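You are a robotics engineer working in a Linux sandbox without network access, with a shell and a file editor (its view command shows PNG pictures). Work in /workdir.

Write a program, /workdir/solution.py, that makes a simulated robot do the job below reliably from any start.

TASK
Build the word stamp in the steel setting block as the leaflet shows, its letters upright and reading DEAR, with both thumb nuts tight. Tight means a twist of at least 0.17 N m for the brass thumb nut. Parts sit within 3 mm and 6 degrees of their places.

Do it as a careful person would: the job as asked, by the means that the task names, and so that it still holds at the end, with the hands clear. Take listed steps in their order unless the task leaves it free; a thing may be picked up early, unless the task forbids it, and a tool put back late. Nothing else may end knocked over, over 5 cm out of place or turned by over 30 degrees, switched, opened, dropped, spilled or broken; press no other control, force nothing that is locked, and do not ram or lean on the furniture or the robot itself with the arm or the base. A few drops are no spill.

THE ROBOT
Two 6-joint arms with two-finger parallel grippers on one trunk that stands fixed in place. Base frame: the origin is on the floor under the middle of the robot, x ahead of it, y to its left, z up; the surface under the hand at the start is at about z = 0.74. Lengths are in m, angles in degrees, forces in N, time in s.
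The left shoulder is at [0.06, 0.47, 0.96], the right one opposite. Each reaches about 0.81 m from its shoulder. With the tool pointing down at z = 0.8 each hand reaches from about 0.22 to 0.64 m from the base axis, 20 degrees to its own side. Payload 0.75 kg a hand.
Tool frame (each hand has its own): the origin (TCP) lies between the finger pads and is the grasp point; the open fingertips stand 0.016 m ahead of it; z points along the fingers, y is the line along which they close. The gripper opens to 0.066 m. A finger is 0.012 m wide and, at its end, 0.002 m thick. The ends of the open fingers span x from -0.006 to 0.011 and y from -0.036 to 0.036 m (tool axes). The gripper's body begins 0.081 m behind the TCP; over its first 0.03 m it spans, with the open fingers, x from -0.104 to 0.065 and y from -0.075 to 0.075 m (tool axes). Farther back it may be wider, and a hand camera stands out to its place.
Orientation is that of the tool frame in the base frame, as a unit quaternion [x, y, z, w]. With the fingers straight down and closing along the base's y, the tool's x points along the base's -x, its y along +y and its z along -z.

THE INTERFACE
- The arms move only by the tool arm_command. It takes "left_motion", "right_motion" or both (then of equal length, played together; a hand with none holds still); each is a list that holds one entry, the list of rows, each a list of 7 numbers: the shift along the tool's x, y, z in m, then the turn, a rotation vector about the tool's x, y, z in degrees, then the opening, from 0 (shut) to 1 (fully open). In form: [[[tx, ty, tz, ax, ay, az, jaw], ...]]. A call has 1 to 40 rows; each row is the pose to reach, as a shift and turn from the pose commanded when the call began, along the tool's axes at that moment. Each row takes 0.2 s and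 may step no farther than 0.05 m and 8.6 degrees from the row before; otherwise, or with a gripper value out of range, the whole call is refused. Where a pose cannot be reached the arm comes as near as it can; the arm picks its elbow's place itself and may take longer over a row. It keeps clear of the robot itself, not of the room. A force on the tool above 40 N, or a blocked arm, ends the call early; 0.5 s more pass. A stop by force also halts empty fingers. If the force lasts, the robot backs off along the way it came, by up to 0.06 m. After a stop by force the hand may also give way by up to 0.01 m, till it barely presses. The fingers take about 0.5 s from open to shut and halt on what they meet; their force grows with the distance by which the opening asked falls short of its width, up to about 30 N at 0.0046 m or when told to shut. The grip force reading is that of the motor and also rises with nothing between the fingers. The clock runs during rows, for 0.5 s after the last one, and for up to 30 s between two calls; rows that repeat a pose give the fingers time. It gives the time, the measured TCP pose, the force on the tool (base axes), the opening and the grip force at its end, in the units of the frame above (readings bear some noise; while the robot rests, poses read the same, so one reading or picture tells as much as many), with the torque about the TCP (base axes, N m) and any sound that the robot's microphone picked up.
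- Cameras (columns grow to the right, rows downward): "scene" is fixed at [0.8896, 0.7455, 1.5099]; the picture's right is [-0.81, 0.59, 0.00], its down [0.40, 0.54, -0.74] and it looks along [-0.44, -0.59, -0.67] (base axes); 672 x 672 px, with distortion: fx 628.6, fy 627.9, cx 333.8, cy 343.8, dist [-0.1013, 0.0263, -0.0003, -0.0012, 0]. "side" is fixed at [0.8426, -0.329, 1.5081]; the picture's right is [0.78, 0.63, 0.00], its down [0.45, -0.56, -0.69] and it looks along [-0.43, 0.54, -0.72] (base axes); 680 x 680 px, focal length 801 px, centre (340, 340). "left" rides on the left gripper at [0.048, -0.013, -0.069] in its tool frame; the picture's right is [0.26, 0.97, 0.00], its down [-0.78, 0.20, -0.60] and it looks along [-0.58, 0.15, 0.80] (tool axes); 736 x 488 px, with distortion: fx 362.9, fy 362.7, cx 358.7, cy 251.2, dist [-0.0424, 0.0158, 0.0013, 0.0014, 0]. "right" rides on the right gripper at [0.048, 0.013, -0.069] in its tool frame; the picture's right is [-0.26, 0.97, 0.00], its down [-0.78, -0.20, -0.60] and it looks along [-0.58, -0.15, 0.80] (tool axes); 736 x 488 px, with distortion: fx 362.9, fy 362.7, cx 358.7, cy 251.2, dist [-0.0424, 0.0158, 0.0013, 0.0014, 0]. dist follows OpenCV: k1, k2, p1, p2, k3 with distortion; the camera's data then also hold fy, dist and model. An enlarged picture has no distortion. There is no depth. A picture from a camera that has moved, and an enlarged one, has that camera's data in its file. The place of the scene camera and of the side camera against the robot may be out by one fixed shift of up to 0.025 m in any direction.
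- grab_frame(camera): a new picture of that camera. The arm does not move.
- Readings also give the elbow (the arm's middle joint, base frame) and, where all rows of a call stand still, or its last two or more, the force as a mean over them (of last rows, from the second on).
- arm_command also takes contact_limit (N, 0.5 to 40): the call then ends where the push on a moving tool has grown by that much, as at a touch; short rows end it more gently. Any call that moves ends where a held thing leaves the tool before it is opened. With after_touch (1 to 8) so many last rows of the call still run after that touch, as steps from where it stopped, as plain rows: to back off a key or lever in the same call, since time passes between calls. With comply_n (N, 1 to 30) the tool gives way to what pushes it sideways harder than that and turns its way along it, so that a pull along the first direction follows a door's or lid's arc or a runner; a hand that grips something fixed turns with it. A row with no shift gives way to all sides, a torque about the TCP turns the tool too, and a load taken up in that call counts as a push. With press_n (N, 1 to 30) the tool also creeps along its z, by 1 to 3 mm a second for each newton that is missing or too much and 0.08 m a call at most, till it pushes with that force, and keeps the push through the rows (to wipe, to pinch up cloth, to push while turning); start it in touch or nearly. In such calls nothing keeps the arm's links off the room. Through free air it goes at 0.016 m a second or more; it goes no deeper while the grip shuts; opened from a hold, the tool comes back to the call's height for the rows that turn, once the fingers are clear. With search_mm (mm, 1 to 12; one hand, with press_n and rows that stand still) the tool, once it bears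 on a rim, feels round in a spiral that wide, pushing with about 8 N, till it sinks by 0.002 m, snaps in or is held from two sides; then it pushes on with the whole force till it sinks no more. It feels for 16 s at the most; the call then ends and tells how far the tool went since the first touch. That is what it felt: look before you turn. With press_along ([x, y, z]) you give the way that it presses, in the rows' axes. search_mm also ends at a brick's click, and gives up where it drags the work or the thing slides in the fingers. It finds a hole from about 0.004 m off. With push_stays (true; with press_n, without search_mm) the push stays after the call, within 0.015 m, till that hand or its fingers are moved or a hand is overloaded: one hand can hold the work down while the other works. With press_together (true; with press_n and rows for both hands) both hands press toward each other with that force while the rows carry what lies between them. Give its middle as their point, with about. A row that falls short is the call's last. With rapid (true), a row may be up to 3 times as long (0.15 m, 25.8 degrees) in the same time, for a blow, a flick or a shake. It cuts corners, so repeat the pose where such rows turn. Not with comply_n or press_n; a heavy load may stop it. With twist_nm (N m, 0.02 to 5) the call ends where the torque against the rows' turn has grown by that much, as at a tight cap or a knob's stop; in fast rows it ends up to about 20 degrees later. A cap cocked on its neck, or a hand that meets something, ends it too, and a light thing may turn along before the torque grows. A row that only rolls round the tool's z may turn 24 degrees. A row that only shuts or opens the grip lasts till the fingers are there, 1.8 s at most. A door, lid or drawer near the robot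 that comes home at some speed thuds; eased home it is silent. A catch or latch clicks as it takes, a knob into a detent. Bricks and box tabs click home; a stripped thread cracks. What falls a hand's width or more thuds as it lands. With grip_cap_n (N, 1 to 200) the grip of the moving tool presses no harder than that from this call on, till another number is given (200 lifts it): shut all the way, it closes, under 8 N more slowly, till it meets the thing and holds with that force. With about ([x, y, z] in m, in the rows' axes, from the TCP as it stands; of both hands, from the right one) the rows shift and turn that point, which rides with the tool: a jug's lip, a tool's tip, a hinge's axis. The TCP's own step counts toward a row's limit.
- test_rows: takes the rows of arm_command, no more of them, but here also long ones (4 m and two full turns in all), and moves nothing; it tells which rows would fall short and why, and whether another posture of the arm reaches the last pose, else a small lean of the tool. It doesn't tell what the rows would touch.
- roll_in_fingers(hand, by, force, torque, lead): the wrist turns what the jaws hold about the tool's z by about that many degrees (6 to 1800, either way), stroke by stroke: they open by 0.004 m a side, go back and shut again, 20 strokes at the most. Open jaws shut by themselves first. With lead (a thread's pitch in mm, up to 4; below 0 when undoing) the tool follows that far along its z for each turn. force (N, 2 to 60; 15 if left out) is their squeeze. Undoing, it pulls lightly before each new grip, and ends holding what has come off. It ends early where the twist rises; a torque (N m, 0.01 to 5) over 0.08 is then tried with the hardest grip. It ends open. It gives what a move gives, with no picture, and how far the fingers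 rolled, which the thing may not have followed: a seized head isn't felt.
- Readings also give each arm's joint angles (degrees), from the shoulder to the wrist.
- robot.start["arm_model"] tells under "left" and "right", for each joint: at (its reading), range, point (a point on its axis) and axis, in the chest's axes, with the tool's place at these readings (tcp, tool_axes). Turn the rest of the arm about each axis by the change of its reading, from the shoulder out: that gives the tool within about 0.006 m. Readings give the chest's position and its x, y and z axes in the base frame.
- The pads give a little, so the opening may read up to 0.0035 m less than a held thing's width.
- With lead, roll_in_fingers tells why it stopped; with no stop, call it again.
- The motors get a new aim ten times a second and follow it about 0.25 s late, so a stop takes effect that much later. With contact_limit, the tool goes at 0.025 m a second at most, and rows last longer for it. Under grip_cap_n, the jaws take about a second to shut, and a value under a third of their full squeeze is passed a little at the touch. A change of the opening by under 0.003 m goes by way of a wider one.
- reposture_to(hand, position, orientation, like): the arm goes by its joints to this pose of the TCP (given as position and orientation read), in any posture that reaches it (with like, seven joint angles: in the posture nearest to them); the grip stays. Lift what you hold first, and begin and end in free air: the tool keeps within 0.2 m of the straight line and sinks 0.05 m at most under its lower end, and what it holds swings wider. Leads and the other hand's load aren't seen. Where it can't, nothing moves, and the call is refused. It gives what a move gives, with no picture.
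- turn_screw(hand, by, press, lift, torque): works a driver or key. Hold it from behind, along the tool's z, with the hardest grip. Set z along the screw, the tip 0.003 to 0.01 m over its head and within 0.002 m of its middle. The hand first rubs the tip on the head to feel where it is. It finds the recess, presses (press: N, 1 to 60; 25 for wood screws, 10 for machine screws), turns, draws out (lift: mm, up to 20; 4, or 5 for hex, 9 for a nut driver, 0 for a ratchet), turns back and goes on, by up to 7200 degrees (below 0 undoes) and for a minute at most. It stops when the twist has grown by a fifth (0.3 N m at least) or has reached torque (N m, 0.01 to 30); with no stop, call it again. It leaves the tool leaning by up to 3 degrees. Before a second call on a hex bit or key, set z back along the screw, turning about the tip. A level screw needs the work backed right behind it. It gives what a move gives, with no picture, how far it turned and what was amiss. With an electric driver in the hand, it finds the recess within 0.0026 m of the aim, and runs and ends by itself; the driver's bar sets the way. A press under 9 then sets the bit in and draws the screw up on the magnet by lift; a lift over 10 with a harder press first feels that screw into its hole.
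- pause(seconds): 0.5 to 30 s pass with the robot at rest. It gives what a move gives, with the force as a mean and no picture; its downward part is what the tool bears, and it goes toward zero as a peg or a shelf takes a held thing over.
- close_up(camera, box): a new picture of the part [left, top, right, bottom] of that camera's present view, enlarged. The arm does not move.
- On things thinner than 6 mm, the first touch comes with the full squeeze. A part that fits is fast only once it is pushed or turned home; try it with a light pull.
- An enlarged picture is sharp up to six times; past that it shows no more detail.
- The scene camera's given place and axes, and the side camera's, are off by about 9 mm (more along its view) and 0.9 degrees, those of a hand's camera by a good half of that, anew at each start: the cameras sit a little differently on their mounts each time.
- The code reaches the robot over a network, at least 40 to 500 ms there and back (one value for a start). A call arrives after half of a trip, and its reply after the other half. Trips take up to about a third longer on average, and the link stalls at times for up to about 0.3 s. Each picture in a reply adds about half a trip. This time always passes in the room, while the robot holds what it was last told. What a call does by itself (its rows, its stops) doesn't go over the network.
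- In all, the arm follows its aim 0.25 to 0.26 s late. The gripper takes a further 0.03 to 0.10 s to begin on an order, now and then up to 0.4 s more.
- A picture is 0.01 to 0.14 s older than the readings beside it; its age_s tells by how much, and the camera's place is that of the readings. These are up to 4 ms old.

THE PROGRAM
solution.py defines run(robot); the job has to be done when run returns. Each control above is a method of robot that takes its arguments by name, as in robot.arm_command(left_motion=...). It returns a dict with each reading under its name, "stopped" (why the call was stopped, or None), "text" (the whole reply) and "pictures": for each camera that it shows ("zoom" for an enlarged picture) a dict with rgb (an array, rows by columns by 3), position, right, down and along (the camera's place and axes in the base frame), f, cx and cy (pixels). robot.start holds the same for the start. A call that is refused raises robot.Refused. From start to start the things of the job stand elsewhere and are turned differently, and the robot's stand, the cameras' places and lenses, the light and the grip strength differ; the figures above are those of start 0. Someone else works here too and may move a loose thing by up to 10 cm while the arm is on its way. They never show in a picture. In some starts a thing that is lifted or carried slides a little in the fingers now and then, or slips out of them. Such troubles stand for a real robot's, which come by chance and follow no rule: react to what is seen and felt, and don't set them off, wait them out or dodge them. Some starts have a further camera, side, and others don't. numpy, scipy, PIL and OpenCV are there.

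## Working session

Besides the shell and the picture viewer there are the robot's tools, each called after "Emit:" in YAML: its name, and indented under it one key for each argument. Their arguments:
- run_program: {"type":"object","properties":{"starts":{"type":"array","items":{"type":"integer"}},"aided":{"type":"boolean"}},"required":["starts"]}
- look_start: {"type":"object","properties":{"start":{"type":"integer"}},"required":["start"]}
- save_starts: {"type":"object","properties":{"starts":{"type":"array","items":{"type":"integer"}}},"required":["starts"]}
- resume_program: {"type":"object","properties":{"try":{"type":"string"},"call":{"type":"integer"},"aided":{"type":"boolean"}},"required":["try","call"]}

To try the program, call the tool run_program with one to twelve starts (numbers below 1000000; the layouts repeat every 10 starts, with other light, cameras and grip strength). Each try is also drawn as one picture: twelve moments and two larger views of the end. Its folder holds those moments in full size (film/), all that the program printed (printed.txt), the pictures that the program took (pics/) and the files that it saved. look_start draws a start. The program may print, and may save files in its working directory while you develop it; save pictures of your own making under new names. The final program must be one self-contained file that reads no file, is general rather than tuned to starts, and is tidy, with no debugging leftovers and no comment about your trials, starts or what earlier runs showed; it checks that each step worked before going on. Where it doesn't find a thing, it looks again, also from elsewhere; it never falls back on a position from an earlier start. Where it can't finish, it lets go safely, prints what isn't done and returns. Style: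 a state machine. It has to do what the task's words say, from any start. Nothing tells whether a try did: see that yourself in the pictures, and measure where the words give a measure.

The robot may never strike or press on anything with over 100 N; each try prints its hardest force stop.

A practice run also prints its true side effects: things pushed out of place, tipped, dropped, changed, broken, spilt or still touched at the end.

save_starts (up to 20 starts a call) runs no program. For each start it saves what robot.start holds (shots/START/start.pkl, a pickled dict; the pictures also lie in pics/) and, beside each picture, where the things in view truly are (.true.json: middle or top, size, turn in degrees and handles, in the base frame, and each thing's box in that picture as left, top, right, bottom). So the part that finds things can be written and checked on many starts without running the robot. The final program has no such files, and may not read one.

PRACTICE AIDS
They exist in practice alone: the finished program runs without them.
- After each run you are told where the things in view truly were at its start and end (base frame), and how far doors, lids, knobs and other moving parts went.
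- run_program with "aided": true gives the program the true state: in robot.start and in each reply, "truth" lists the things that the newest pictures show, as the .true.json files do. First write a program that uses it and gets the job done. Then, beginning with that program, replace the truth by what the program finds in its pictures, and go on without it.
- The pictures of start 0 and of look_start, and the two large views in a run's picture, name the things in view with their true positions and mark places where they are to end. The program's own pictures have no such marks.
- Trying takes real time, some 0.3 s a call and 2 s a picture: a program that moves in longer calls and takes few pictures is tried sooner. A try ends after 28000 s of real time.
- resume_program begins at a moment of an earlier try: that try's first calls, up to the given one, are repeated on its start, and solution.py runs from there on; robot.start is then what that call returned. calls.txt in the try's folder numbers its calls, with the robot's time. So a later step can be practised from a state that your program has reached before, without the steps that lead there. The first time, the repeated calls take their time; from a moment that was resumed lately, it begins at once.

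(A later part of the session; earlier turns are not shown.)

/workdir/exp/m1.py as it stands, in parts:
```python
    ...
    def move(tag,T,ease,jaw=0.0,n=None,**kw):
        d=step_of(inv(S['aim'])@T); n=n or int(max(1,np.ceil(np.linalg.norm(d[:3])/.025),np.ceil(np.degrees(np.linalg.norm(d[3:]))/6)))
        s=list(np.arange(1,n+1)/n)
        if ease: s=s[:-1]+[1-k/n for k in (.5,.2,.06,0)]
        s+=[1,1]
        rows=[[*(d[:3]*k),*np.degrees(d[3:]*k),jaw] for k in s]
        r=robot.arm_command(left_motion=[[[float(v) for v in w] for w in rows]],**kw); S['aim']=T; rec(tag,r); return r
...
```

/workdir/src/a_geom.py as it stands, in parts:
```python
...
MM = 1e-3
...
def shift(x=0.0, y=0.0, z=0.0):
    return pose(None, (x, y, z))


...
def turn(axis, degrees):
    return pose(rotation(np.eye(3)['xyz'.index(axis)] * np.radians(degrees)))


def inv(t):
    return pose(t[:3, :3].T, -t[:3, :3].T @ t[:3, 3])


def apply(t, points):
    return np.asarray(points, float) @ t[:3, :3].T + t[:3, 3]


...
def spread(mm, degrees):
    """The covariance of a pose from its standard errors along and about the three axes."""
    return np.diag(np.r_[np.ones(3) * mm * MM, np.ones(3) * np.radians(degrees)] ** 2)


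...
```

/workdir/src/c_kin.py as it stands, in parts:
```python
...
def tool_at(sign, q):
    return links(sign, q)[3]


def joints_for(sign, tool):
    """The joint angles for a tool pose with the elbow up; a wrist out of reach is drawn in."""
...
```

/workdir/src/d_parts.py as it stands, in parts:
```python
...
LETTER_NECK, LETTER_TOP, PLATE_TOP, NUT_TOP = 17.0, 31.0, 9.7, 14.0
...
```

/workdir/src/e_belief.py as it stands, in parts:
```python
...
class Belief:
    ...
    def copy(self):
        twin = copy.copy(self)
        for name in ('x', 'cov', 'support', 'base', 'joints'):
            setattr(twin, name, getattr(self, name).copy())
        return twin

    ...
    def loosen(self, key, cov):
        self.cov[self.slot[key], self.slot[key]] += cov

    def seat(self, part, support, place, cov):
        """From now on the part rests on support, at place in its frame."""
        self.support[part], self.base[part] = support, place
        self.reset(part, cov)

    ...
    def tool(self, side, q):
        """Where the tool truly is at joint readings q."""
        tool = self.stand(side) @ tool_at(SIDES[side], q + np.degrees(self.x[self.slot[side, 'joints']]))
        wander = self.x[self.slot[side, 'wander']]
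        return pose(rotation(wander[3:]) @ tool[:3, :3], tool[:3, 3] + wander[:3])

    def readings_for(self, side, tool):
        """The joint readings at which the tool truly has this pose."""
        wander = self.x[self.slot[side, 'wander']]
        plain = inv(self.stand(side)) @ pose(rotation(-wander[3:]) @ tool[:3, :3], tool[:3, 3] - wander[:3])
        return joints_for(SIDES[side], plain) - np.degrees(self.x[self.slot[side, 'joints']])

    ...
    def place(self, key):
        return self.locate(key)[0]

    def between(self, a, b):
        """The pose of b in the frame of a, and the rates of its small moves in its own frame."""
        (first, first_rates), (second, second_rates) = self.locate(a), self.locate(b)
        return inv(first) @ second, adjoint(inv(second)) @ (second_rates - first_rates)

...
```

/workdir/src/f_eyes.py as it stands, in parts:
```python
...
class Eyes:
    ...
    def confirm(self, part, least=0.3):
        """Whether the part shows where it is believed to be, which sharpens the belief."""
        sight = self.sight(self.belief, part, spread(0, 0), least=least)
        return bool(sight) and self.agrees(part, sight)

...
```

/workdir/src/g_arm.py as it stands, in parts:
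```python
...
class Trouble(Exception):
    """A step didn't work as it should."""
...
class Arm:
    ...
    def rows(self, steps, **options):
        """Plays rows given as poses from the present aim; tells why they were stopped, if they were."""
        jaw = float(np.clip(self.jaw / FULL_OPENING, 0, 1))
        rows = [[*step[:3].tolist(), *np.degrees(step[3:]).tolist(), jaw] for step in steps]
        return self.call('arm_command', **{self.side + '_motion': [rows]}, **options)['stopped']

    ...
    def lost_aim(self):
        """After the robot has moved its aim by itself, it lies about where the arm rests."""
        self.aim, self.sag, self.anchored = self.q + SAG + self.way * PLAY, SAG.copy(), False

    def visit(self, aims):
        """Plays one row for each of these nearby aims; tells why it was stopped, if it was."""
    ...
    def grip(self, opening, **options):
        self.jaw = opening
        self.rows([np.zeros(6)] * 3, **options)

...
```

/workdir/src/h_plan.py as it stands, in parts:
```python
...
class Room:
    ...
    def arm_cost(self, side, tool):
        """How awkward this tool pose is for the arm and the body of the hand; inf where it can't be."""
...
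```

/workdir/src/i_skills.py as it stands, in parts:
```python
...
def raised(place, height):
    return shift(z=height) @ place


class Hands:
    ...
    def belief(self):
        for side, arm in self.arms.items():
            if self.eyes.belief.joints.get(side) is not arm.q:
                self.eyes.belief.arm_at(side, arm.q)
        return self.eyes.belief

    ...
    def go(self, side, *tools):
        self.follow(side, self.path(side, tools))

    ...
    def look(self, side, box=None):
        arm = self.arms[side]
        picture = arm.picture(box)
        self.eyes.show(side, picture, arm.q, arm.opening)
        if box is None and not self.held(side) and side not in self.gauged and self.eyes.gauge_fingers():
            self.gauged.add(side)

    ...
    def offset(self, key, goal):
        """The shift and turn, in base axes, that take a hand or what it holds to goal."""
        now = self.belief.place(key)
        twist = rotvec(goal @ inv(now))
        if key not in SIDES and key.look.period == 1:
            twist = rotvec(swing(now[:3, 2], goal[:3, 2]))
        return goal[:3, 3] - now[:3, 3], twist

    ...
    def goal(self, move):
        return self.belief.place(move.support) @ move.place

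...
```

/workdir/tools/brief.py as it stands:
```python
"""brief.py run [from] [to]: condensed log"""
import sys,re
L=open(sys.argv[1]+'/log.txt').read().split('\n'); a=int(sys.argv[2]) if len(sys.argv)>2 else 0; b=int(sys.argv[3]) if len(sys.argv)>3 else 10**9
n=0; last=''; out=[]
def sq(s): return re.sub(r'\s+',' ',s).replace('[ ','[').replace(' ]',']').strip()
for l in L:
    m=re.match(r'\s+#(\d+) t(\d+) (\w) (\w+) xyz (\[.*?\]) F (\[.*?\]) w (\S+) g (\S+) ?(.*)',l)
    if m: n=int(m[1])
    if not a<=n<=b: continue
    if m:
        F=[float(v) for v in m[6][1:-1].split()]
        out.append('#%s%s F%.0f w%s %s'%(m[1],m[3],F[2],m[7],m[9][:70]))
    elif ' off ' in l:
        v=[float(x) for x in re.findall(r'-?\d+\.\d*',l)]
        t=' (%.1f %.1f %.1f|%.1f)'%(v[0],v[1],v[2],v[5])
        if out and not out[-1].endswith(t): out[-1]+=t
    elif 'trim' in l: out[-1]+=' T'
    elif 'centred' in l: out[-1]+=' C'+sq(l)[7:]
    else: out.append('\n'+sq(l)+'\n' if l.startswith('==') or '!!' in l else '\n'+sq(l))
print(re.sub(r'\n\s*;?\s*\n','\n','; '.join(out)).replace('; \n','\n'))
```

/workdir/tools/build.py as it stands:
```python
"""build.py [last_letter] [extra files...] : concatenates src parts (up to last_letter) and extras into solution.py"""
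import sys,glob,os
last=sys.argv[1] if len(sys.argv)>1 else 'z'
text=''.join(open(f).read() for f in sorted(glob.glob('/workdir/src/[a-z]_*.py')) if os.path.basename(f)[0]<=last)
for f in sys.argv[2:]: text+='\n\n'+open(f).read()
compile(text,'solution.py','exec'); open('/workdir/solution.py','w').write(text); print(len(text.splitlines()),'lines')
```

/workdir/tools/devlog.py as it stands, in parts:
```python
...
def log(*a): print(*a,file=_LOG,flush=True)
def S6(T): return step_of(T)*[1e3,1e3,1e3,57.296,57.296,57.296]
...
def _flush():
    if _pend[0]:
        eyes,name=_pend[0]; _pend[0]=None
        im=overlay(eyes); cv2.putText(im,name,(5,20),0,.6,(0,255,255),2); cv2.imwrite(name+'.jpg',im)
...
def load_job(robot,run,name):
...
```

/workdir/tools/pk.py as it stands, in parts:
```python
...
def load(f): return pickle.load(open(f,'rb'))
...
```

View /workdir/start0/pics/000_side.png

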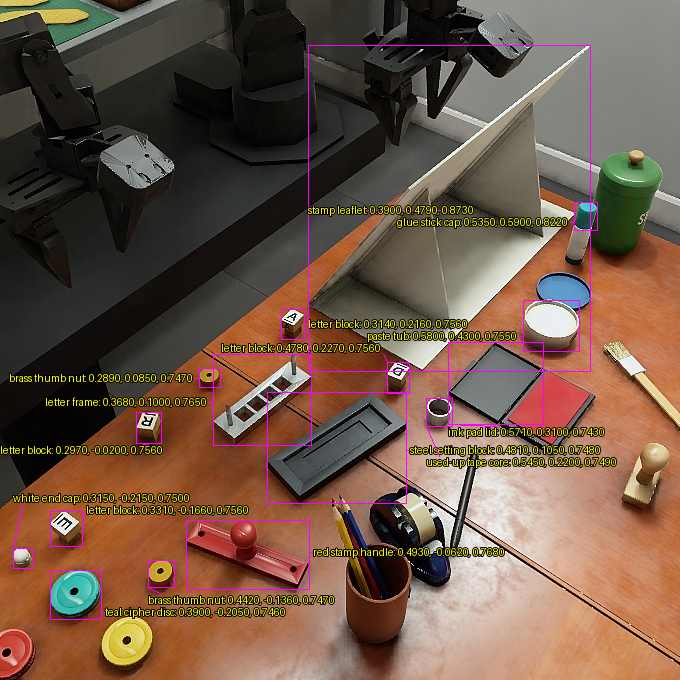

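```bash
cd /workdir && ls runs/024_start30 | grep -v '^v' | tr '\n' ' '; python tools/brief.py runs/024_start30 285 345; tail -30 runs/024_start30/calls.txt | cut -c1-200
```

```text
calls.txt film film.png log.txt pics printed.txt s004_SURVEY.pkl s010_CHOOSE.pkl s010_PICK.pkl s024_INSERT.pkl s047_VERIFY.pkl s048_CHOOSE.pkl s048_PICK.pkl s063_SET_DOWN.pkl s074_CHOOSE.pkl s074_PICK.pkl s083_INSERT.pkl s103_VERIFY.pkl s104_CHOOSE.pkl s104_PICK.pkl s117_SET_DOWN.pkl s126_CHOOSE.pkl s126_PICK.pkl s137_INSERT.pkl s158_VERIFY.pkl s159_CHOOSE.pkl s159_PICK.pkl s172_INSERT.pkl s192_VERIFY.pkl s193_CHOOSE.pkl s193_PICK.pkl s208_INSERT.pkl s227_VERIFY.pkl s228_CHOOSE.pkl s228_PICK.pkl s239_SET_DOWN.pkl s248_CHOOSE.pkl s248_PICK.pkl s261_INSERT.pkl s287_VERIFY.pkl s288_CHOOSE.pkl s288_PICK.pkl s302_INSERT.pkl s319_SCREW.pkl s325_VERIFY.pkl s326_CHOOSE.pkl s326_PICK.pkl s337_SET_DOWN.pkl solution.py #285l F3 w34.2 ; #286l F-2 w34.2 ; #287l F-1 w65.7 
== VERIFY handle at 287 cpu 78
look v288 left
sight setting block ok 0.95/0.47 paint moved [-0.35 0.14 0.29 0.13 -0.05 0.08]
-> setting block on table [483.5 107.25 0. 0.01 -0.06 78.24] chi 4
sight frame NO 0.98/0.28 nopaint moved [0.49 -0.43 -0.46 -2.03 3.76 -0.02]
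sight handle ok 0.75/0.87 paint moved [1.03 1.22 2.26 0.04 1.73 0.38]
-> handle on frame [0.76 0.1 28.8 -0.01 1.98 0.18] chi 10
== CHOOSE handle at 288 cpu 79
move first nut left hold [-0. 0. 20.5 0. 0.] -> frame [54. 0. 37.5 0. 0. 0.]
== PICK first nut at 288 cpu 80
; #289l F-2 w65.7 
look v290 left
sight first nut ok 0.79/1.00 paint moved [0.07 -0.56 0.11 0.01 -0.01 -0.05]
-> first nut on table [291.9 86.63 -0.01 0.01 0.01 0.03] chi 3; #291l F2 w36.9 
look v292 left
sight first nut ok 0.85/1.00 paint moved [0. -0.4 0.02 0.03 -0.02 -0.05]
-> first nut on table [291.9 86.61 -0.01 0.01 0. -0.] chi 2; #293l F2 w36.9  (-0.3 -0.4 -7.6|0.1) T; #294l F1 w36.9  (-2.5 3.2 -4.7|0.0) T; #295l F0 w36.9  (-1.8 2.0 -4.2|-0.1) T; #296l F1 w36.9  (-0.7 0.4 -4.0|-0.3) T; #297l F0 w36.9  C [0.19 -1.14] (-1.0 2.4 -4.1|0.0); #298l F1 w36.9  (-0.9 2.3 -3.9|0.0); #299l F1 w36.9  (0.4 0.4 -1.1|-0.3); #300l F2 w36.9  (0.4 0.3 -1.0|-0.3); #301l F2 w36.9  (0.5 0.2 -0.6|-0.3); #302l F4 w23.9 
== INSERT first nut at 302 cpu 83
; #303l F-0 w23.7 
look v304 left
sight first nut ok 0.92/0.69 paint moved [1.93 0.58 -1.56 1.37 -1.55 -0.]
-> first nut on left [-1.81 0.36 21.86 0.01 178.8 -1.18] chi 7
sight setting block ok 1.00/0.30 paint moved [0.1 0.07 -0.46 0.09 0.08 -0.08]
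-> setting block on table [483.52 107.28 -0. 0.01 -0.07 78.23] chi 7
sight frame NO 0.92/0.13 paint moved [0.1 0.25 -0.18 -0.3 1.14 0.1]; #305l F-0 w23.7 ; #306l F1 w23.7 
look v307 left
sight first nut ok 1.00/0.71 paint moved [0.23 0. -0.38 -0.04 -0.39 0.]
-> first nut on left [-1.89 0.35 22. 0.01 178.65 -1.15] chi 0 (-0.7 0.1 -9.5|0.0) T; #308l F1 w23.7  (-1.1 0.4 -6.0|0.0) C [0.33 -0.58] (-1.1 0.4 -18.4|0.0); #309l F1 w23.7  (-1.1 0.4 -18.4|0.0); #310l F1 w23.7  (-1.2 0.6 -17.4|0.0); #311l F0 w23.7  (-0.2 0.1 -14.5|-0.0); #312l F1 w23.7  (-0.3 0.1 -14.2|-0.0); #313l F1 w23.7  (0.5 -0.9 -11.1|-0.0); #314l F1 w23.7  (0.4 -0.7 -10.7|-0.0); #315l F2 w23.7  (0.9 -1.0 -8.7|-0.0); #316l F2 w23.7  (0.2 -0.8 -7.8|-0.0); #317l F2 w23.5  (-0.7 -1.0 -4.2|-0.0); #318l F5 w23.2  (-0.9 -1.1 -4.3|-0.0); #319l F9 w23.2  (-1.4 -1.0 -4.1|-0.0)
== SCREW first nut at 319 cpu 86
; #320l F-0 w66.0 
clock: 657.9
left_position: [0.4916, 0.1619, 0.8195]
left_orientation: [0.999, -0.035, -0.02, 0.002]
left_ft_force: [3.0, -2.2, 0.2]
left_mean force: [3.7, -1.28, -0.11]
left_wrist_torque: [0.01, 0.05, -0.01]
left_gripper_width: 0.066
left_gripper_force: 0.0
left_joint angles: [35.0, 45.8, 0.0, 65.2, 1.5, 70.8, -149.6]
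left_elbow: [0.2676, 0.3257, 1.1266]
right_position: [0.2682, -0.3394, 1.0799]
right_orientation: [-0.089, 0.995, 0.044, -0.007]
right_ft_force: [-0.7, -0.9, -0.2]
right_mean force: [0.18, -0.15, -0.08]
right_wrist_torque: [0.0, 0.0, -0.03]
right_gripper_width: 0.066
right_gripper_force: 0.1
right_joint angles: [28.0, -22.3, 0.0, 108.7, 5.0, 92.3, 18.1]
right_elbow: [0.0088, -0.4953, 1.2575]
chest position: [-0.0, 0.0001, 0.9601]
chest axes: [[1.0, 0.0, 0.0], [0.0, 1.0, 0.0], [0.0, 0.0, 1.0]]
fingers rolled: 550.0
strokes: 4 (0.1 -4.7 -8.0|-0.1); #321l F0 w65.9 the twist at the wrist rose to the torque asked for
clock: 730.3
left_position: [0.4916, 0.1545, 0.7992]
left_orientation: [0.838, 0.546, -0.015, -0.012]
left_ft_force: [2.5, -1.1, 0.6]
left_mean force: [2.11, -1.19, 0.15]
left_wrist_torque: [0.04, 0.07, 0.02]
left_gripper_width: 0.0659
left_gripper_force: 0.2
left_joint angles: [35.8, 48.5, 0.0, 64.1, 1.1, 69.3, -78.5]
left_elbow: [0.272, 0.3132, 1.1139]
right_position: [0.2682, -0.3394, 1.0799]
right_orientation: [-0.089, 0.995, 0.044, -0.007]
right_ft_force: [0.8, 0.3, -0.4]
right_mean force: [0.11, 0.03, -0.05]
right_wrist_torque: [0.03, 0.02, 0.01]
right_gripper_width: 0.066
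right_gripper_force: 0.2
right_joint angles: [28.0, -22.3, 0.0, 108.7, 5.0, 92.3, 18.1]
right_elbow: [0.0088, -0.4953, 1.2575]
chest position: [-0.0, 0.0001, 0.9601]
chest axes: [[1.0, 0.0, 0.0], [0.0, 1.0, 0.0], [0.0, 0.0, 1.0]]
fingers rolled: 180.0
strokes: 4
stopped: the twist at the wrist rose to the torque asked for (-1.4 4.2 12.4|-0.0); #322l F0 w31.2 ; #323l F-3 w31.0 ; #324l F-3 w66.0 ; #325l F-0 w66.0 
== VERIFY first nut at 325 cpu 86
look v326 left
sight setting block ok 0.88/0.60 paint moved [-0.4 0.03 0.22 -0. -0.04 -0.41]
-> setting block on table [483.54 107.25 -0. 0.01 -0.06 78.2] chi 8
sight frame NO 0.98/0.36 nopaint moved [0.38 -0.01 0.36 0.37 1.56 -0.34]
sight first nut ok 0.86/1.00 paint moved [-3.29 -2.94 2.56 0.48 -3.12 0.02]
surprise first nut 32
-> first nut on frame [53.64 -0.2 39.32 4.59 0.1 166.04] chi 32
== CHOOSE first nut at 326 cpu 86
move second nut right hold [-0. 0. 20.5 0. 0.] -> table [320. -20. 0. 0. 0. 0.]
== PICK second nut at 326 cpu 87
; #327l F1 w66.0 ; #328l F2 w66.0 ; #329r F0 w66.0 
look v330 right
sight second nut ok 0.81/1.00 paint moved [-0.1 -0.21 0.05 -0. -0.05 0.03]
-> second nut on table [444.29 -133.51 -0.05 -0.01 -0. -0.1] chi 0; #331r F2 w37.2 
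look v332 right
sight second nut ok 0.78/1.00 paint moved [-0.13 -0.05 -0.08 0.02 -0.01 0.01]
-> second nut on table [444.28 -133.52 -0.05 -0.01 -0. -0.1] chi 0; #333r F1 w37.2  (1.3 1.1 -3.0|0.1) T; #334r F-0 w37.2  (-1.7 -1.3 -1.6|0.2) C [-1.21 -0.89] (-1.7 -1.3 -1.6|0.2); #335r F1 w37.2  (-1.3 -0.9 -1.4|0.2); #336r F1 w37.2  (-1.1 -0.5 -0.7|0.2); #337r F1 w24.1 
== SET_DOWN second nut at 337 cpu 89
; #338r F-0 w0.1 stopped in row 11 (right hand): the held thing left the tool; the comm
!! TROUBLE the right arm was stopped: stopped in row 11 (right hand): the held thing left the tool; the commanded pose is now the measured one

309 585.0 s arm_command
310 586.4 s arm_command
311 587.8 s arm_command
312 589.1 s arm_command
313 590.5 s arm_command
314 591.9 s arm_command
315 593.2 s arm_command
316 594.6 s arm_command
317 596.0 s arm_command
318 597.3 s arm_command
319 598.7 s arm_command
320 657.9 s roll_in_fingers
321 730.3 s roll_in_fingers
322 731.7 s arm_command
323 733.7 s arm_command
324 735.0 s arm_command
325 735.8 s reposture_to
326 735.9 s grab_frame
327 746.7 s arm_command
328 748.5 s arm_command
329 753.4 s arm_command
330 753.4 s grab_frame
331 755.7 s arm_command
332 755.8 s grab_frame
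333 757.7 s arm_command
334 759.1 s arm_command
335 760.5 s arm_command
336 761.8 s arm_command
337 763.2 s arm_command
338 765.8 s arm_command
```

```bash
cd /workdir && for d in runs/010_* runs/016_* runs/024_* runs/027_*; do echo $d $(ls -l --time-style=full-iso $d/* 2>/dev/null | grep -v '^total' | awk 'NF>6{print $7}' | cut -c1-8 | sort | sed -n '1p;$p' | tr '\n' ' '); done; python - <<'E'
import pickle
d=pickle.load(open('/workdir/shots/0/start.pkl','rb'))
for j in d['arm_model']['left']['joints'] if 'joints' in d['arm_model']['left'] else d['arm_model']['left']: print(j)
print([k for k in d])
E
cat runs/024_start30/printed.txt | tail -5; python -c "
import json;d=json.load(open('/workdir/shots/0/pics/000_side.true.json'));print([t for t in d['things'] if 'nut' in t['name'] or 'frame' in t['name']]); print(d.keys())"
```

```text
runs/010_start20 00:00:00 20:15:43
runs/010_start23 00:00:00 20:15:48
runs/010_start24 00:00:00 20:15:25
runs/010_start25 00:00:00 20:15:16
runs/010_start27 00:00:00 20:15:36
runs/010_start28 00:00:00 20:15:40
runs/010_start29 00:00:00 20:15:19
runs/016_start48 00:00:00 21:24:34
runs/016_start49 00:00:00 21:23:22
runs/016_start59 00:00:00 21:24:34
runs/016_start69 00:00:00 21:23:22
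runs/024_start30 00:00:00 23:02:06
runs/024_start39 00:00:00 22:51:16
runs/027_start39 00:00:00 23:21:27
runs/027_start45 00:00:00 23:21:08
at
range
point
axis
slides
tcp
tool_axes
['stopped', 'text', 'clock', 'left_position', 'left_orientation', 'left_ft_force', 'left_wrist_torque', 'left_gripper_width', 'left_gripper_force', 'left_joint angles', 'left_elbow', 'right_position', 'right_orientation', 'right_ft_force', 'right_wrist_torque', 'right_gripper_width', 'right_gripper_force', 'right_joint angles', 'right_elbow', 'chest position', 'chest axes', 'pictures', 'arm_model']
set_down: the right arm was stopped: stopped in row 11 (right hand): the held thing left the tool; the commanded pose is now the measured one
[{'name': 'letter frame', 'centre': [0.368, 0.1, 0.765], 'size': [0.13, 0.038, 0.05], 'yaw': 87.0, 'tilt': 0, 'foot_top_z': [0.74, 0.79], 'box': [213, 354, 311, 445]}, {'name': 'brass thumb nut', 'centre': [0.442, -0.136, 0.747], 'size': [0.025, 0.025, 0.014], 'yaw': -88.0, 'tilt': 0, 'foot_top_z': [0.74, 0.754], 'box': [148, 560, 174, 587]}, {'name': 'brass thumb nut', 'centre': [0.289, 0.085, 0.747], 'size': [0.025, 0.025, 0.014], 'yaw': -176.0, 'tilt': 0, 'foot_top_z': [0.74, 0.754], 'box': [199, 368, 220, 387]}]
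dict_keys(['time_s', 'things'])
```

```bash
cd /workdir && python - <<'E'
import pickle
d=pickle.load(open('/workdir/shots/0/start.pkl','rb'))
print(d['arm_model']['left']['range'], d['arm_model']['left']['slides'])
E
cat > exp/x_scr.py <<'E'
def _run(robot):
    job,d=load_job(robot,'024_start30','s319_SCREW'); H=job.hands; move=job.move; part=move.part; side=move.side; arm=H.arms[side]
    def st(tag):
        r=arm.reply; T=np.array(r[side+'_wrist_torque']); F=np.array(r[side+'_ft_force'])
        log(tag,'q5 %.2f aim %.2f'%(arm.q[5],arm.aim[5]),'Tz %.3f'%(T@arm.tool[:3,2]),'off',H.offset(part,H.goal(move))[0]*1e3,'F',F)
    def see(tag):
        H.look(side); B=H.belief.copy(); keep=H.eyes.belief; H.eyes.belief=B
        if B.support[part]==side: B.loosen(part,spread(1,2))
        else: B.loosen(part,spread((.5,.5,3),1))
        B.loosen((side,'wander'),spread(1,.3))
        ok=[bool(H.eyes.confirm(p,.04)) for p in (part,job.handle,job.block)]
        log('SEE',tag,ok,'nut on handle',S6(H.eyes.belief.between(job.handle,part)[0]),'in hand',S6(H.eyes.belief.between(side,part)[0]),'block',S6(H.eyes.belief.place(job.block)))
        tr=arm.reply.get('truth'); 
        _flush(); H.eyes.belief=keep
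    def roll(by,step=24,**o):
        n=int(np.ceil(abs(by)/step)); 
        steps=[np.r_[0,0,0,0,0,np.radians(by*(i+1)/n)] for i in range(n)]; 
        s=arm.rows(steps+[steps[-1]]*2,**o)
        arm.aim=arm.aim.copy(); arm.aim[5]-=arm.sign*by*-1*SG
        if s: log(arm.reply['text'][-400:]); arm.lost_aim()
        return s
    SG=np.sign((joints_for(arm.sign,tool_at(arm.sign,arm.q)@turn('z',1))-arm.q)[5])*arm.sign
    log('SG',SG); st('start'); see('start')
    room=H.room([part]); 
    log('sector',[(a,round(room.arm_cost(side,H.belief.tool(side,np.r_[arm.q[:5],a])),1)) for a in range(-165,166,15)])
    sg=SG*arm.sign
    for k in range(8):
        hi=150*sg
        while (hi-arm.q[5])*sg>5:
            s=roll(min(100,(hi-arm.q[5])*sg),twist_nm=.08); st('roll')
            if s: break
        see('stroke %d'%k)
        if s: break
        arm.grip(.031); st('open')
        roll(-150); roll(-150); st('back')
        arm.grip(0); st('shut')
    for k in range(14):
        roll(3); st('fine')
        if abs(np.array(arm.reply[side+'_wrist_torque'])@arm.tool[:3,2])>.4: break
    see('end')
    arm.grip(.031); st('open'); H.go(side,raised(H.belief.place(side),.05)); see('up')
E
python tools/build.py z tools/devlog.py exp/x_scr.py
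```

```text
[[-175.0, 175.0], [-104.0, 70.0], [0.0, 0.0], [2.0, 178.0], [-175.0, 175.0], [-105.0, 126.0], [-175.0, 175.0]] [False, False, False, False, False, False, False]
1796 lines
```

Emit:
resume_program:
  try: "024_start30"
  call: 319

```text
start 30: the program ran to its end; ended at 648 s after 29 calls; force stops 0; side effects: stamp handle is still touched; stamp nut2 is still touched; picture: runs/028_start30/film.png
truly, at the start (base frame, m): steel setting block middle [0.481, 0.105, 0.748], turned -102.0 degrees; letter frame middle [0.368, 0.099, 0.765], turned 87.0 degrees; letter block middle [0.478, 0.227, 0.756], turned -171.0 degrees; letter block middle [0.331, -0.166, 0.756], turned -86.0 degrees; letter block middle [0.314, 0.216, 0.756], turned 6.0 degrees; letter block middle [0.297, -0.02, 0.756], turned -150.0 degrees; red stamp handle middle [0.493, -0.062, 0.768], turned 17.0 degrees; brass thumb nut middle [0.442, -0.136, 0.747], turned -88.0 degrees; brass thumb nut middle [0.289, 0.085, 0.747], turned -176.0 degrees; teal cipher disc middle [0.39, -0.205, 0.746], turned 12.0 degrees; white end cap middle [0.315, -0.215, 0.75], turned 90.0 degrees; yellow cipher disc middle [0.47, -0.205, 0.746], turned 137.0 degrees; pencil middle [0.621, -0.04, 0.827], turned 91.0 degrees; colored pencil middle [0.621, -0.031, 0.826], turned 90.0 degrees; colored pencil middle [0.621, -0.023, 0.827], turned 89.0 degrees; red cipher disc middle [0.39, -0.285, 0.746], turned -176.0 degrees
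truly, at the end (base frame, m): steel setting block middle [0.481, 0.105, 0.748], turned -102.0 degrees; letter frame middle [0.468, 0.114, 0.813], turned 71.0 degrees; letter block middle [0.479, 0.146, 0.807], turned -109.0 degrees; letter block middle [0.472, 0.126, 0.803], turned -109.0 degrees; letter block middle [0.465, 0.106, 0.8], turned -109.0 degrees; letter block middle [0.458, 0.086, 0.796], turned -109.0 degrees; red stamp handle middle [0.47, 0.109, 0.849], turned 71.0 degrees; brass thumb nut middle [0.442, -0.136, 0.747], turned -88.0 degrees; brass thumb nut middle [0.486, 0.159, 0.848], turned -72.0 degrees; used-up tape core middle [0.545, 0.22, 0.749], turned 90.0 degrees; black pen middle [0.632, 0.146, 0.745], turned 22.0 degrees; tape spool middle [0.617, 0.061, 0.784], turned 160.0 degrees; tape roll middle [0.621, 0.06, 0.783], turned 160.0 degrees; tape dispenser middle [0.618, 0.061, 0.768], turned 160.0 degrees; ink pad lid middle [0.571, 0.31, 0.743], turned to 178.0 degrees (shut 0.0, open 178.0); pen cap middle [0.654, 0.091, 0.745], turned 22.0 degrees
truly, parts that move: ink pad lid turns from 0 (shut) to 178 (open) degrees: 178 at the start, 178 to 178 on the way, 178 at the end
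```

```bash
cd /workdir; grep -v '^   #' runs/028_start30/log.txt | cut -c1-260; grep '^   #' runs/028_start30/log.txt | cut -c1-200
```

```text
  look v320 left 
SG -1.0
start q5 36.74 aim 37.05 Tz 0.002 off [-1.46 -1.71 -3.03] F [-5.2  4.4  9.2]
  look v321 left 
SEE start [True, True, True] nut on handle [ 54.83  -1.18  13.41   0.4   -1.68 -77.91] in hand [ -1.63   0.44  22.    -0.03 177.45  -0.48] block [483.52 107.28 739.33   0.03  -0.05  78.23]
sector [(-165, np.float64(0.0)), (-150, np.float64(0.0)), (-135, np.float64(0.0)), (-120, np.float64(0.0)), (-105, np.float64(0.0)), (-90, np.float64(0.0)), (-75, np.float64(0.0)), (-60, np.float64(0.0)), (-45, np.float64(0.0)), (-30, np.float64(0.0)), (-15, n
roll q5 -62.35 aim -62.95 Tz -0.062 off [-0.99 -0.3  -3.23] F [-4.5  4.1  8.2]
roll q5 -149.89 aim -150.60 Tz -0.036 off [ 0.16 -1.28 -2.93] F [-4.   2.4  6.7]
  look v324 left 
      surprise setting block 57
SEE stroke 0 [True, True, False] nut on handle [52.75  1.65 13.31  0.6  -1.1  95.19] in hand [  -1.02    0.46   21.55   -0.02 -179.99    0.77] block [483.51 107.31 739.31   0.01  -0.07  78.24]
open q5 -150.00 aim -150.60 Tz 0.026 off [ 0.16 -1.28 -2.93] F [ 1.6 -1.3  0.4]
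back q5 149.09 aim 149.40 Tz 0.018 off [ 3.97 -3.12  5.29] F [-1.7  0.7  1.3]
shut q5 149.24 aim 149.40 Tz 0.056 off [ 2.78 -4.55  5.17] F [-0.4  1.8 -0.2]
right_gripper_force: 0.2
right_joint angles: [28.0, -22.3, 0.0, 109.0, 5.1, 92.0, 17.5]
right_elbow: [0.0092, -0.4963, 1.26]
left joints allow a turn about the tool's z of: [280.0, -60.0]
chest position: [-0.0, 0.0001, 0.9601]
chest axes: [[1.0, 0.0, 0.0], [0.0, 1.0, 0.0], [0.0, 0.0, 1.0]]
stopped in row 3 (left hand): the torque grew by the amount asked; the commanded pose is now the measured one
roll q5 109.65 aim 109.87 Tz 0.098 off [-0.02 -5.59  5.71] F [ 2.9 -1.5  2.2]
  look v330 left 
     sight first nut NO 0.42/0.73 paint moved [ 1.29  1.1   4.82  0.23 -5.51  0.13]
     sight handle NO 0.49/0.27 paint moved [-1.16 -2.98  0.12 -0.15 -0.05  0.35]
SEE stroke 1 [False, False, True] nut on handle [60.24  1.07  4.01  2.87 -2.52 -4.79] in hand [ -1.89   0.35  22.     0.01 178.65  -1.15] block [483.52 107.29 739.31   0.01  -0.07  78.24]
fine q5 108.11 aim 106.87 Tz -0.094 off [-0.03 -5.58  5.72] F [ 0.8 -0.3  0.3]
fine q5 105.40 aim 103.87 Tz -0.113 off [-0.23 -5.54  5.72] F [ 1.8 -1.2 -0.1]
fine q5 102.36 aim 100.87 Tz -0.174 off [-0.43 -5.65  5.72] F [ 1.  -1.5 -0.2]
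fine q5 99.69 aim 97.87 Tz -0.183 off [-0.68 -5.62  5.81] F [ 1.5 -0.6  0.1]
fine q5 96.57 aim 94.87 Tz -0.214 off [-0.88 -5.62  5.81] F [ 1.6 -1.3  0.4]
fine q5 93.94 aim 91.87 Tz -0.222 off [-1.07 -5.56  5.82] F [ 0.6 -1.5  0.2]
fine q5 90.91 aim 88.87 Tz -0.232 off [-1.23 -5.49  5.83] F [ 2.2 -0.4  0.8]
fine q5 87.60 aim 85.87 Tz -0.188 off [-1.53 -5.57  4.83] F [-3.4  2.3 -1.7]
fine q5 84.67 aim 82.87 Tz -0.172 off [-2.07 -5.41  5.23] F [ 3.2 -2.2 -0.3]
fine q5 81.60 aim 79.87 Tz -0.193 off [-2.56 -5.19  5.75] F [ 2.1 -1.4 -0.3]
fine q5 78.93 aim 76.87 Tz -0.180 off [-2.13 -5.3   5.73] F [-1.9  1.6 -1.6]
fine q5 75.60 aim 73.87 Tz -0.190 off [-2.32 -5.22  5.94] F [-0.9  0.  -1.2]
fine q5 72.70 aim 70.87 Tz -0.201 off [-2.39 -5.07  5.64] F [-1.8  0.2 -1.8]
fine q5 69.56 aim 67.87 Tz -0.222 off [-2.42 -4.87  5.56] F [-2.2  0.8 -1.7]
  look v345 left 
     sight first nut NO 0.38/0.71 paint moved [ 1.53  1.09  2.15 -1.07 -0.7  -0.05]
      surprise handle 27
SEE end [False, False, True] nut on handle [ 58.51  -1.83   4.49   2.2   -1.77 -44.99] in hand [ -1.89   0.35  22.     0.01 178.65  -1.14] block [483.51 107.29 739.32   0.02  -0.06  78.24]
open q5 68.43 aim 67.87 Tz -0.041 off [-1.73 -7.53  5.11] F [-1.9  2.5  0. ]
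  look v348 left 
     sight first nut NO 0.36/1.00 paint moved [ 0.91 -2.31  0.4   2.87  0.07  0.05]
     sight handle NO 0.29/0.47 paint moved [-0.74  5.45 -0.5   0.31 -0.   -0.18]
     sight setting block NO 0.43/0.22 paint moved [ 0.28 -0.13  0.55 -0.03 -0.03  0.1 ]
SEE up [False, False, False] nut on handle [ 61.91   4.92  49.18   3.7   -1.92 -45.76] in hand [ -1.89   0.36  22.     0.01 178.65  -1.15] block [483.53 107.27 739.31   0.01  -0.06  78.23]
   #322 t614 l arm_ xyz [490.5 159.6 815. ] F [-2.95  2.76  7.85] w 23.5 g 32 
   #323 t616 l arm_ xyz [491.3 158.8 814.5] F [-2.32  1.71  6.79] w 23.5 g 33 
   #325 t619 l arm_ xyz [491.3 158.8 814.5] F [ 1.17 -0.83  0.6 ] w 30.7 g 0 
   #326 t622 l arm_ xyz [488.  158.2 808.9] F [-1.56  1.3   1.18] w 30.7 g 0 
   #327 t624 l arm_ xyz [487.  158.7 806.2] F [-2.46  1.44  1.04] w 30.7 g 0 
   #328 t625 l arm_ xyz [488.1 160.1 806.3] F [-0.53  0.88  0.95] w 22.9 g 33 
   #329 t627 l arm_ xyz [489.6 160.9 805.8] F [ 2.9 -1.5  2.2] w 21.9 g 33 stopped in row 3 (left hand): the torque grew by the amount asked; the commanded pose is now the measured one
   #331 t629 l arm_ xyz [489.6 160.9 805.8] F [ 1.37 -1.5   0.52] w 21.9 g 33 
   #332 t630 l arm_ xyz [489.7 160.9 805.8] F [ 1.59 -0.73  0.17] w 21.9 g 34 
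   #333 t631 l arm_ xyz [489.8 161.  805.8] F [ 0.75 -1.07  0.37] w 21.9 g 33 
   #334 t632 l arm_ xyz [489.9 161.  805.7] F [ 0.9  -1.43  0.  ] w 21.9 g 33 
   #335 t634 l arm_ xyz [490.  161.  805.7] F [ 1.87 -1.73 -0.09] w 21.9 g 33 
   #336 t635 l arm_ xyz [490.1 161.  805.7] F [ 1.43 -1.53  0.2 ] w 21.9 g 33 
   #337 t636 l arm_ xyz [490.2 161.  805.7] F [ 1.28 -0.73 -0.3 ] w 21.9 g 33 
   #338 t637 l arm_ xyz [490.4 161.1 806.7] F [-0.52  0.   -1.35] w 21.9 g 33 
   #339 t638 l arm_ xyz [490.8 161.  806.3] F [ 2.56 -1.7  -0.67] w 22.7 g 34 
   #340 t639 l arm_ xyz [491.2 160.9 805.8] F [ 2.16 -1.49 -0.28] w 22.7 g 33 
   #341 t640 l arm_ xyz [490.7 161.  805.8] F [-2.    0.43 -1.67] w 22.7 g 33 
   #342 t642 l arm_ xyz [490.8 161.  805.6] F [ 0.91 -1.24 -0.84] w 22.7 g 33 
   #343 t643 l arm_ xyz [490.8 160.9 805.9] F [-1.46  0.44 -2.76] w 22.7 g 33 
   #344 t644 l arm_ xyz [490.8 160.8 806. ] F [-1.67  0.29 -2.63] w 22.7 g 33 
   #346 t646 l arm_ xyz [490.2 163.3 806.4] F [-1.45  1.67 -1.21] w 31.6 g 0 
   #347 t648 l arm_ xyz [485.5 164.6 850.9] F [ 1.9  -1.12 -5.94] w 31.6 g 1 
```

View /workdir/runs/028_start30/film.png

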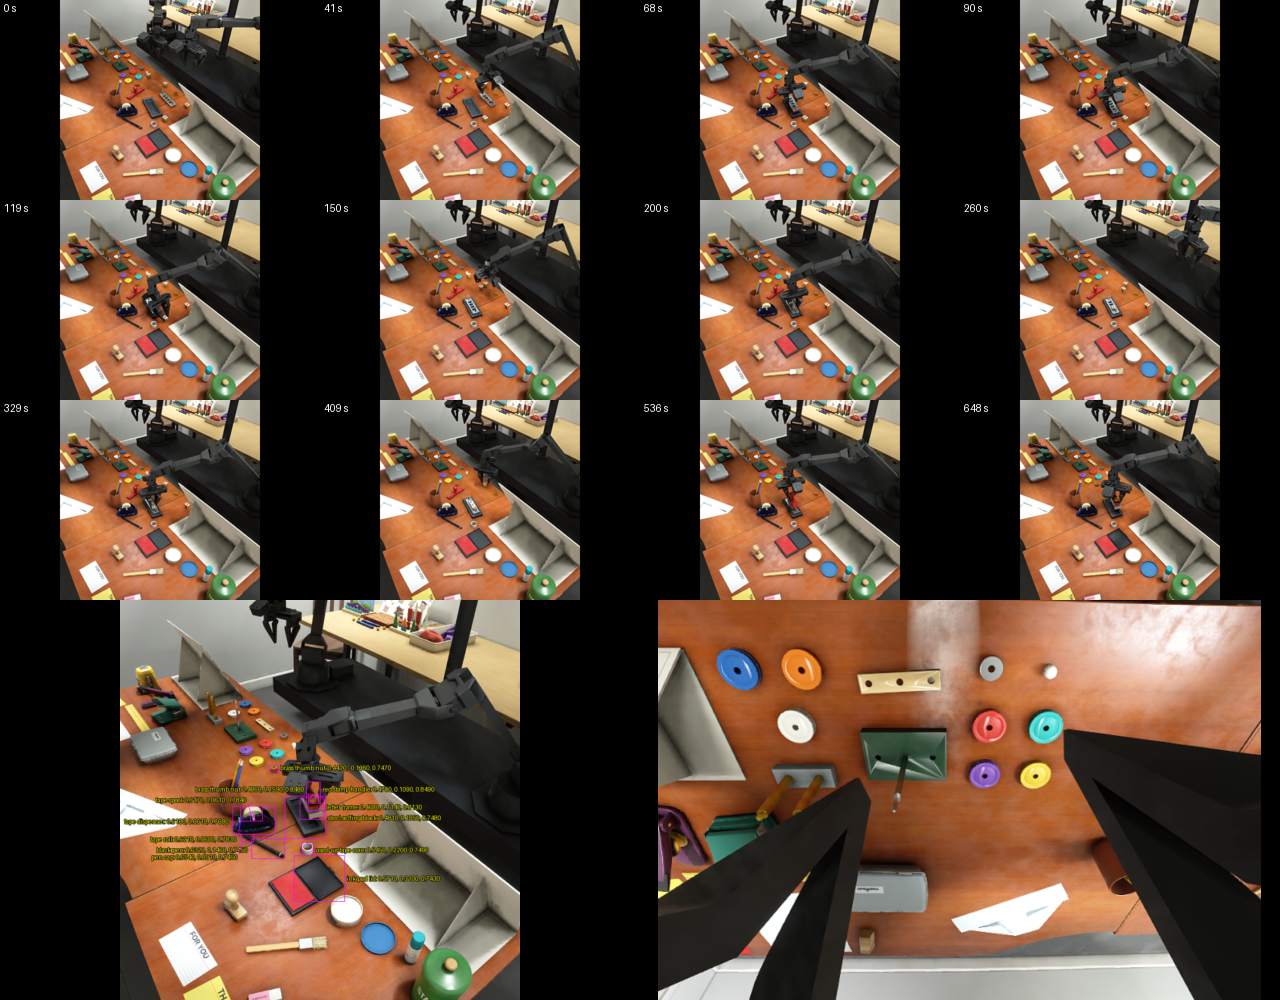

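```bash
cd /workdir
cat > exp/x_scr.py <<'E'
def _run(robot):
    job,d=load_job(robot,'024_start30','s319_SCREW'); H=job.hands; move=job.move; part=move.part; side=move.side; arm=H.arms[side]
    def want(h,dx=1*MM,a=None):
        q=H.belief.readings_for(side,raised(H.goal(move),h)@move.hold.tool)
        return H.belief.readings_for(side,H.belief.tool(side,np.r_[q[:5],a])@shift(-dx))
    def off(h):
        return apply(inv(H.belief.place(side)),(raised(H.goal(move),h)@move.hold.tool)[:3,3])*1e3
    def Tz(): return np.array(arm.reply[side+'_wrist_torque'])@arm.tool[:3,2]
    def st(tag):
        r=arm.reply; F=np.array(r[side+'_ft_force'])
        log(tag,'q5 %.1f lag %.2f'%(arm.q[5],arm.aim[5]-arm.q[5]),'Tz %.3f'%Tz(),'off',off(h),'aim-q',(arm.aim-arm.q)[:5],'F',F,'w %.1f g %.0f'%(arm.opening*1e3,r[side+'_gripper_force']),[l for l in r['text'].split('\n') if 'sound' in l or 'crack' in l or 'heard' in l])
    def see(tag):
        H.look(side); B=H.belief.copy(); keep=H.eyes.belief; H.eyes.belief=B
        B.seat(part,job.frame,raised(move.place,h),spread((.7,.7,1.5),(1,1,0.1)))
        B.loosen((side,'wander'),spread(1,.3))
        ok=[bool(H.eyes.confirm(p,.04)) for p in (job.block,job.handle,part)]
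        rel=H.eyes.belief.between(job.handle,part)[0]
        log('SEE',tag,ok,'nut on handle',S6(rel)[:5],'in hand',S6(H.eyes.belief.between(side,part)[0])[:3],'block',S6(H.eyes.belief.place(job.block))[[0,1,5]])
        _flush(); H.eyes.belief=keep
        return rel[2,3]-PLATE_TOP*MM if ok[2] else h
    def roll(q,angle):
        first=True
        while first or abs(angle-arm.aim[5])>.01:
            first=False
            by=np.clip(angle-arm.aim[5],-160,160); n=int(abs(by)/22)+1
            aims=[np.r_[q[:5]+arm.sag[:5],arm.aim[5]+by*i/n] for i in range(n+1)]
            s=arm.visit(aims+[aims[-1]]*2)
            if s: raise Trouble(s)
    h=-H.offset(part,H.goal(move))[0][2]; log('h',h,'sag',arm.sag); st('start'); h=see('start')
    a0,a1=150*arm.sign,-150*arm.sign
    roll(want(h-2*MM,0,a1),a1); st('first')
    tight=False
    for k in range(9):
        q=want(h+1*MM,1*MM,a0); roll(q,arm.aim[5]); arm.grip(.033); st('open')
        roll(q,a0); st('back')
        arm.sag[:5]=(arm.aim-arm.q)[:5]
        h=see('stroke %d'%k)
        if np.abs(off(h+MM)-(1,0,0)).max()>1.5:
            q=want(h+1*MM,1*MM,a0); roll(q,a0-40*arm.sign); roll(q,a0); st('wiggle')
        if tight: break
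        arm.grip(0,grip_cap_n=10); st('shut')
        for a in np.linspace(a0,a1,4)[1:]:
            roll(want(h-1*MM,0,a0),a); st('turn')
            if abs(arm.aim[5]-arm.q[5])>1.15: tight=True; break
    arm.grip(0,grip_cap_n=200); st('shut')
    for k in range(30):
        arm.visit([arm.aim-np.r_[0,0,0,0,0,2*arm.sign]]*3); st('fine')
        if abs(Tz())>.7: break
    see('end')
    arm.visit([np.r_[arm.aim[:5],arm.q[5]]]*3); st('eased')
    arm.grip(.033); st('open'); H.go(side,raised(H.belief.place(side),.05)); see('up')
E
python tools/build.py z tools/devlog.py exp/x_scr.py
```

```text
1806 lines
```

Emit:
resume_program:
  try: "024_start30"
  call: 319

```text
start 30: the program crashed; ended at 839 s after 136 calls; force stops 0; side effects: stamp nut2 is still touched; picture: runs/029_start30/film.png
truly, at the start (base frame, m): steel setting block middle [0.481, 0.105, 0.748], turned -102.0 degrees; letter frame middle [0.368, 0.099, 0.765], turned 87.0 degrees; letter block middle [0.478, 0.227, 0.756], turned -171.0 degrees; letter block middle [0.331, -0.166, 0.756], turned -86.0 degrees; letter block middle [0.314, 0.216, 0.756], turned 6.0 degrees; letter block middle [0.297, -0.02, 0.756], turned -150.0 degrees; red stamp handle middle [0.493, -0.062, 0.768], turned 17.0 degrees; brass thumb nut middle [0.442, -0.136, 0.747], turned -88.0 degrees; brass thumb nut middle [0.289, 0.085, 0.747], turned -176.0 degrees; teal cipher disc middle [0.39, -0.205, 0.746], turned 12.0 degrees; white end cap middle [0.315, -0.215, 0.75], turned 90.0 degrees; yellow cipher disc middle [0.47, -0.205, 0.746], turned 137.0 degrees; pencil middle [0.621, -0.04, 0.827], turned 91.0 degrees; colored pencil middle [0.621, -0.031, 0.826], turned 90.0 degrees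; colored pencil middle [0.621, -0.023, 0.827], turned 89.0 degrees; red cipher disc middle [0.39, -0.285, 0.746], turned -176.0 degrees
truly, at the end (base frame, m): steel setting block middle [0.48, 0.105, 0.748], turned -101.0 degrees; letter frame middle [0.474, 0.106, 0.779], turned 79.0 degrees; letter block middle [0.478, 0.138, 0.768], turned -101.0 degrees; letter block middle [0.474, 0.117, 0.768], turned -101.0 degrees; letter block middle [0.47, 0.096, 0.768], turned -101.0 degrees; letter block middle [0.466, 0.074, 0.768], turned -101.0 degrees; red stamp handle middle [0.482, 0.109, 0.817], turned 81.0 degrees; brass thumb nut middle [0.442, -0.136, 0.747], turned -88.0 degrees; brass thumb nut middle [0.487, 0.159, 0.799], turned -166.0 degrees; used-up tape core middle [0.545, 0.22, 0.749], turned 90.0 degrees; black pen middle [0.632, 0.146, 0.745], turned 22.0 degrees; ink pad lid middle [0.571, 0.31, 0.743], turned to 178.0 degrees (shut 0.0, open 178.0); tape spool middle [0.617, 0.061, 0.784], turned 160.0 degrees; tape roll middle [0.621, 0.06, 0.783], turned 160.0 degrees; tape dispenser middle [0.618, 0.061, 0.768], turned 160.0 degrees; pen cap middle [0.654, 0.091, 0.745], turned 22.0 degrees
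truly, parts that move: ink pad lid turns from 0 (shut) to 178 (open) degrees: 178 at the start, 178 to 178 on the way, 178 at the end
Traceback (most recent call last):
  File "solution.py", line 980, in call
    self.read(getattr(self.robot, control)(**arguments))
              ~~~~~~~~~~~~~~~~~~~~~~~~~~~~^^^^^^^^^^^^^
Refused: row 1 steps farther than a row can; nothing moved

During handling of the above exception, another exception occurred:

Traceback (most recent call last):
  File "solution.py", line 1752, in run
    try: _run(robot)
         ~~~~^^^^^^^
  File "solution.py", line 1805, in _run
    arm.visit([np.r_[arm.aim[:5],arm.q[5]]]*3); st('eased')
    ~~~~~~~~~^^^^^^^^^^^^^^^^^^^^^^^^^^^^^^^^^
  File "solution.py", line 1007, in visit
    before, stopped = self.q, self.rows([step_of(back @ tool_at(self.sign, aim)) for aim in aims])
                              ~~~~~~~~~^^^^^^^^^^^^^^^^^^^^^^^^^^^^^^^^^^^^^^^^^^^^^^^^^^^^^^^^^^^
  File "solution.py", line 989, in rows
    return self.call('arm_command', **{self.side + '_motion': [rows]}, **options)['stopped']
           ~~~~~~~~~^^^^^^^^^^^^^^^^^^^^^^^^^^^^^^^^^^^^^^^^^^^^^^^^^^^^^^^^^^^^^
  File "solution.py", line 1679, in g
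    r=f(self,*a,**k)
  File "solution.py", line 982, in call
    raise Trouble(f'{control} was refused: {refusal}')
<run_path>.Trouble: arm_command was refused: row 1 steps farther than a row can; nothing moved
```

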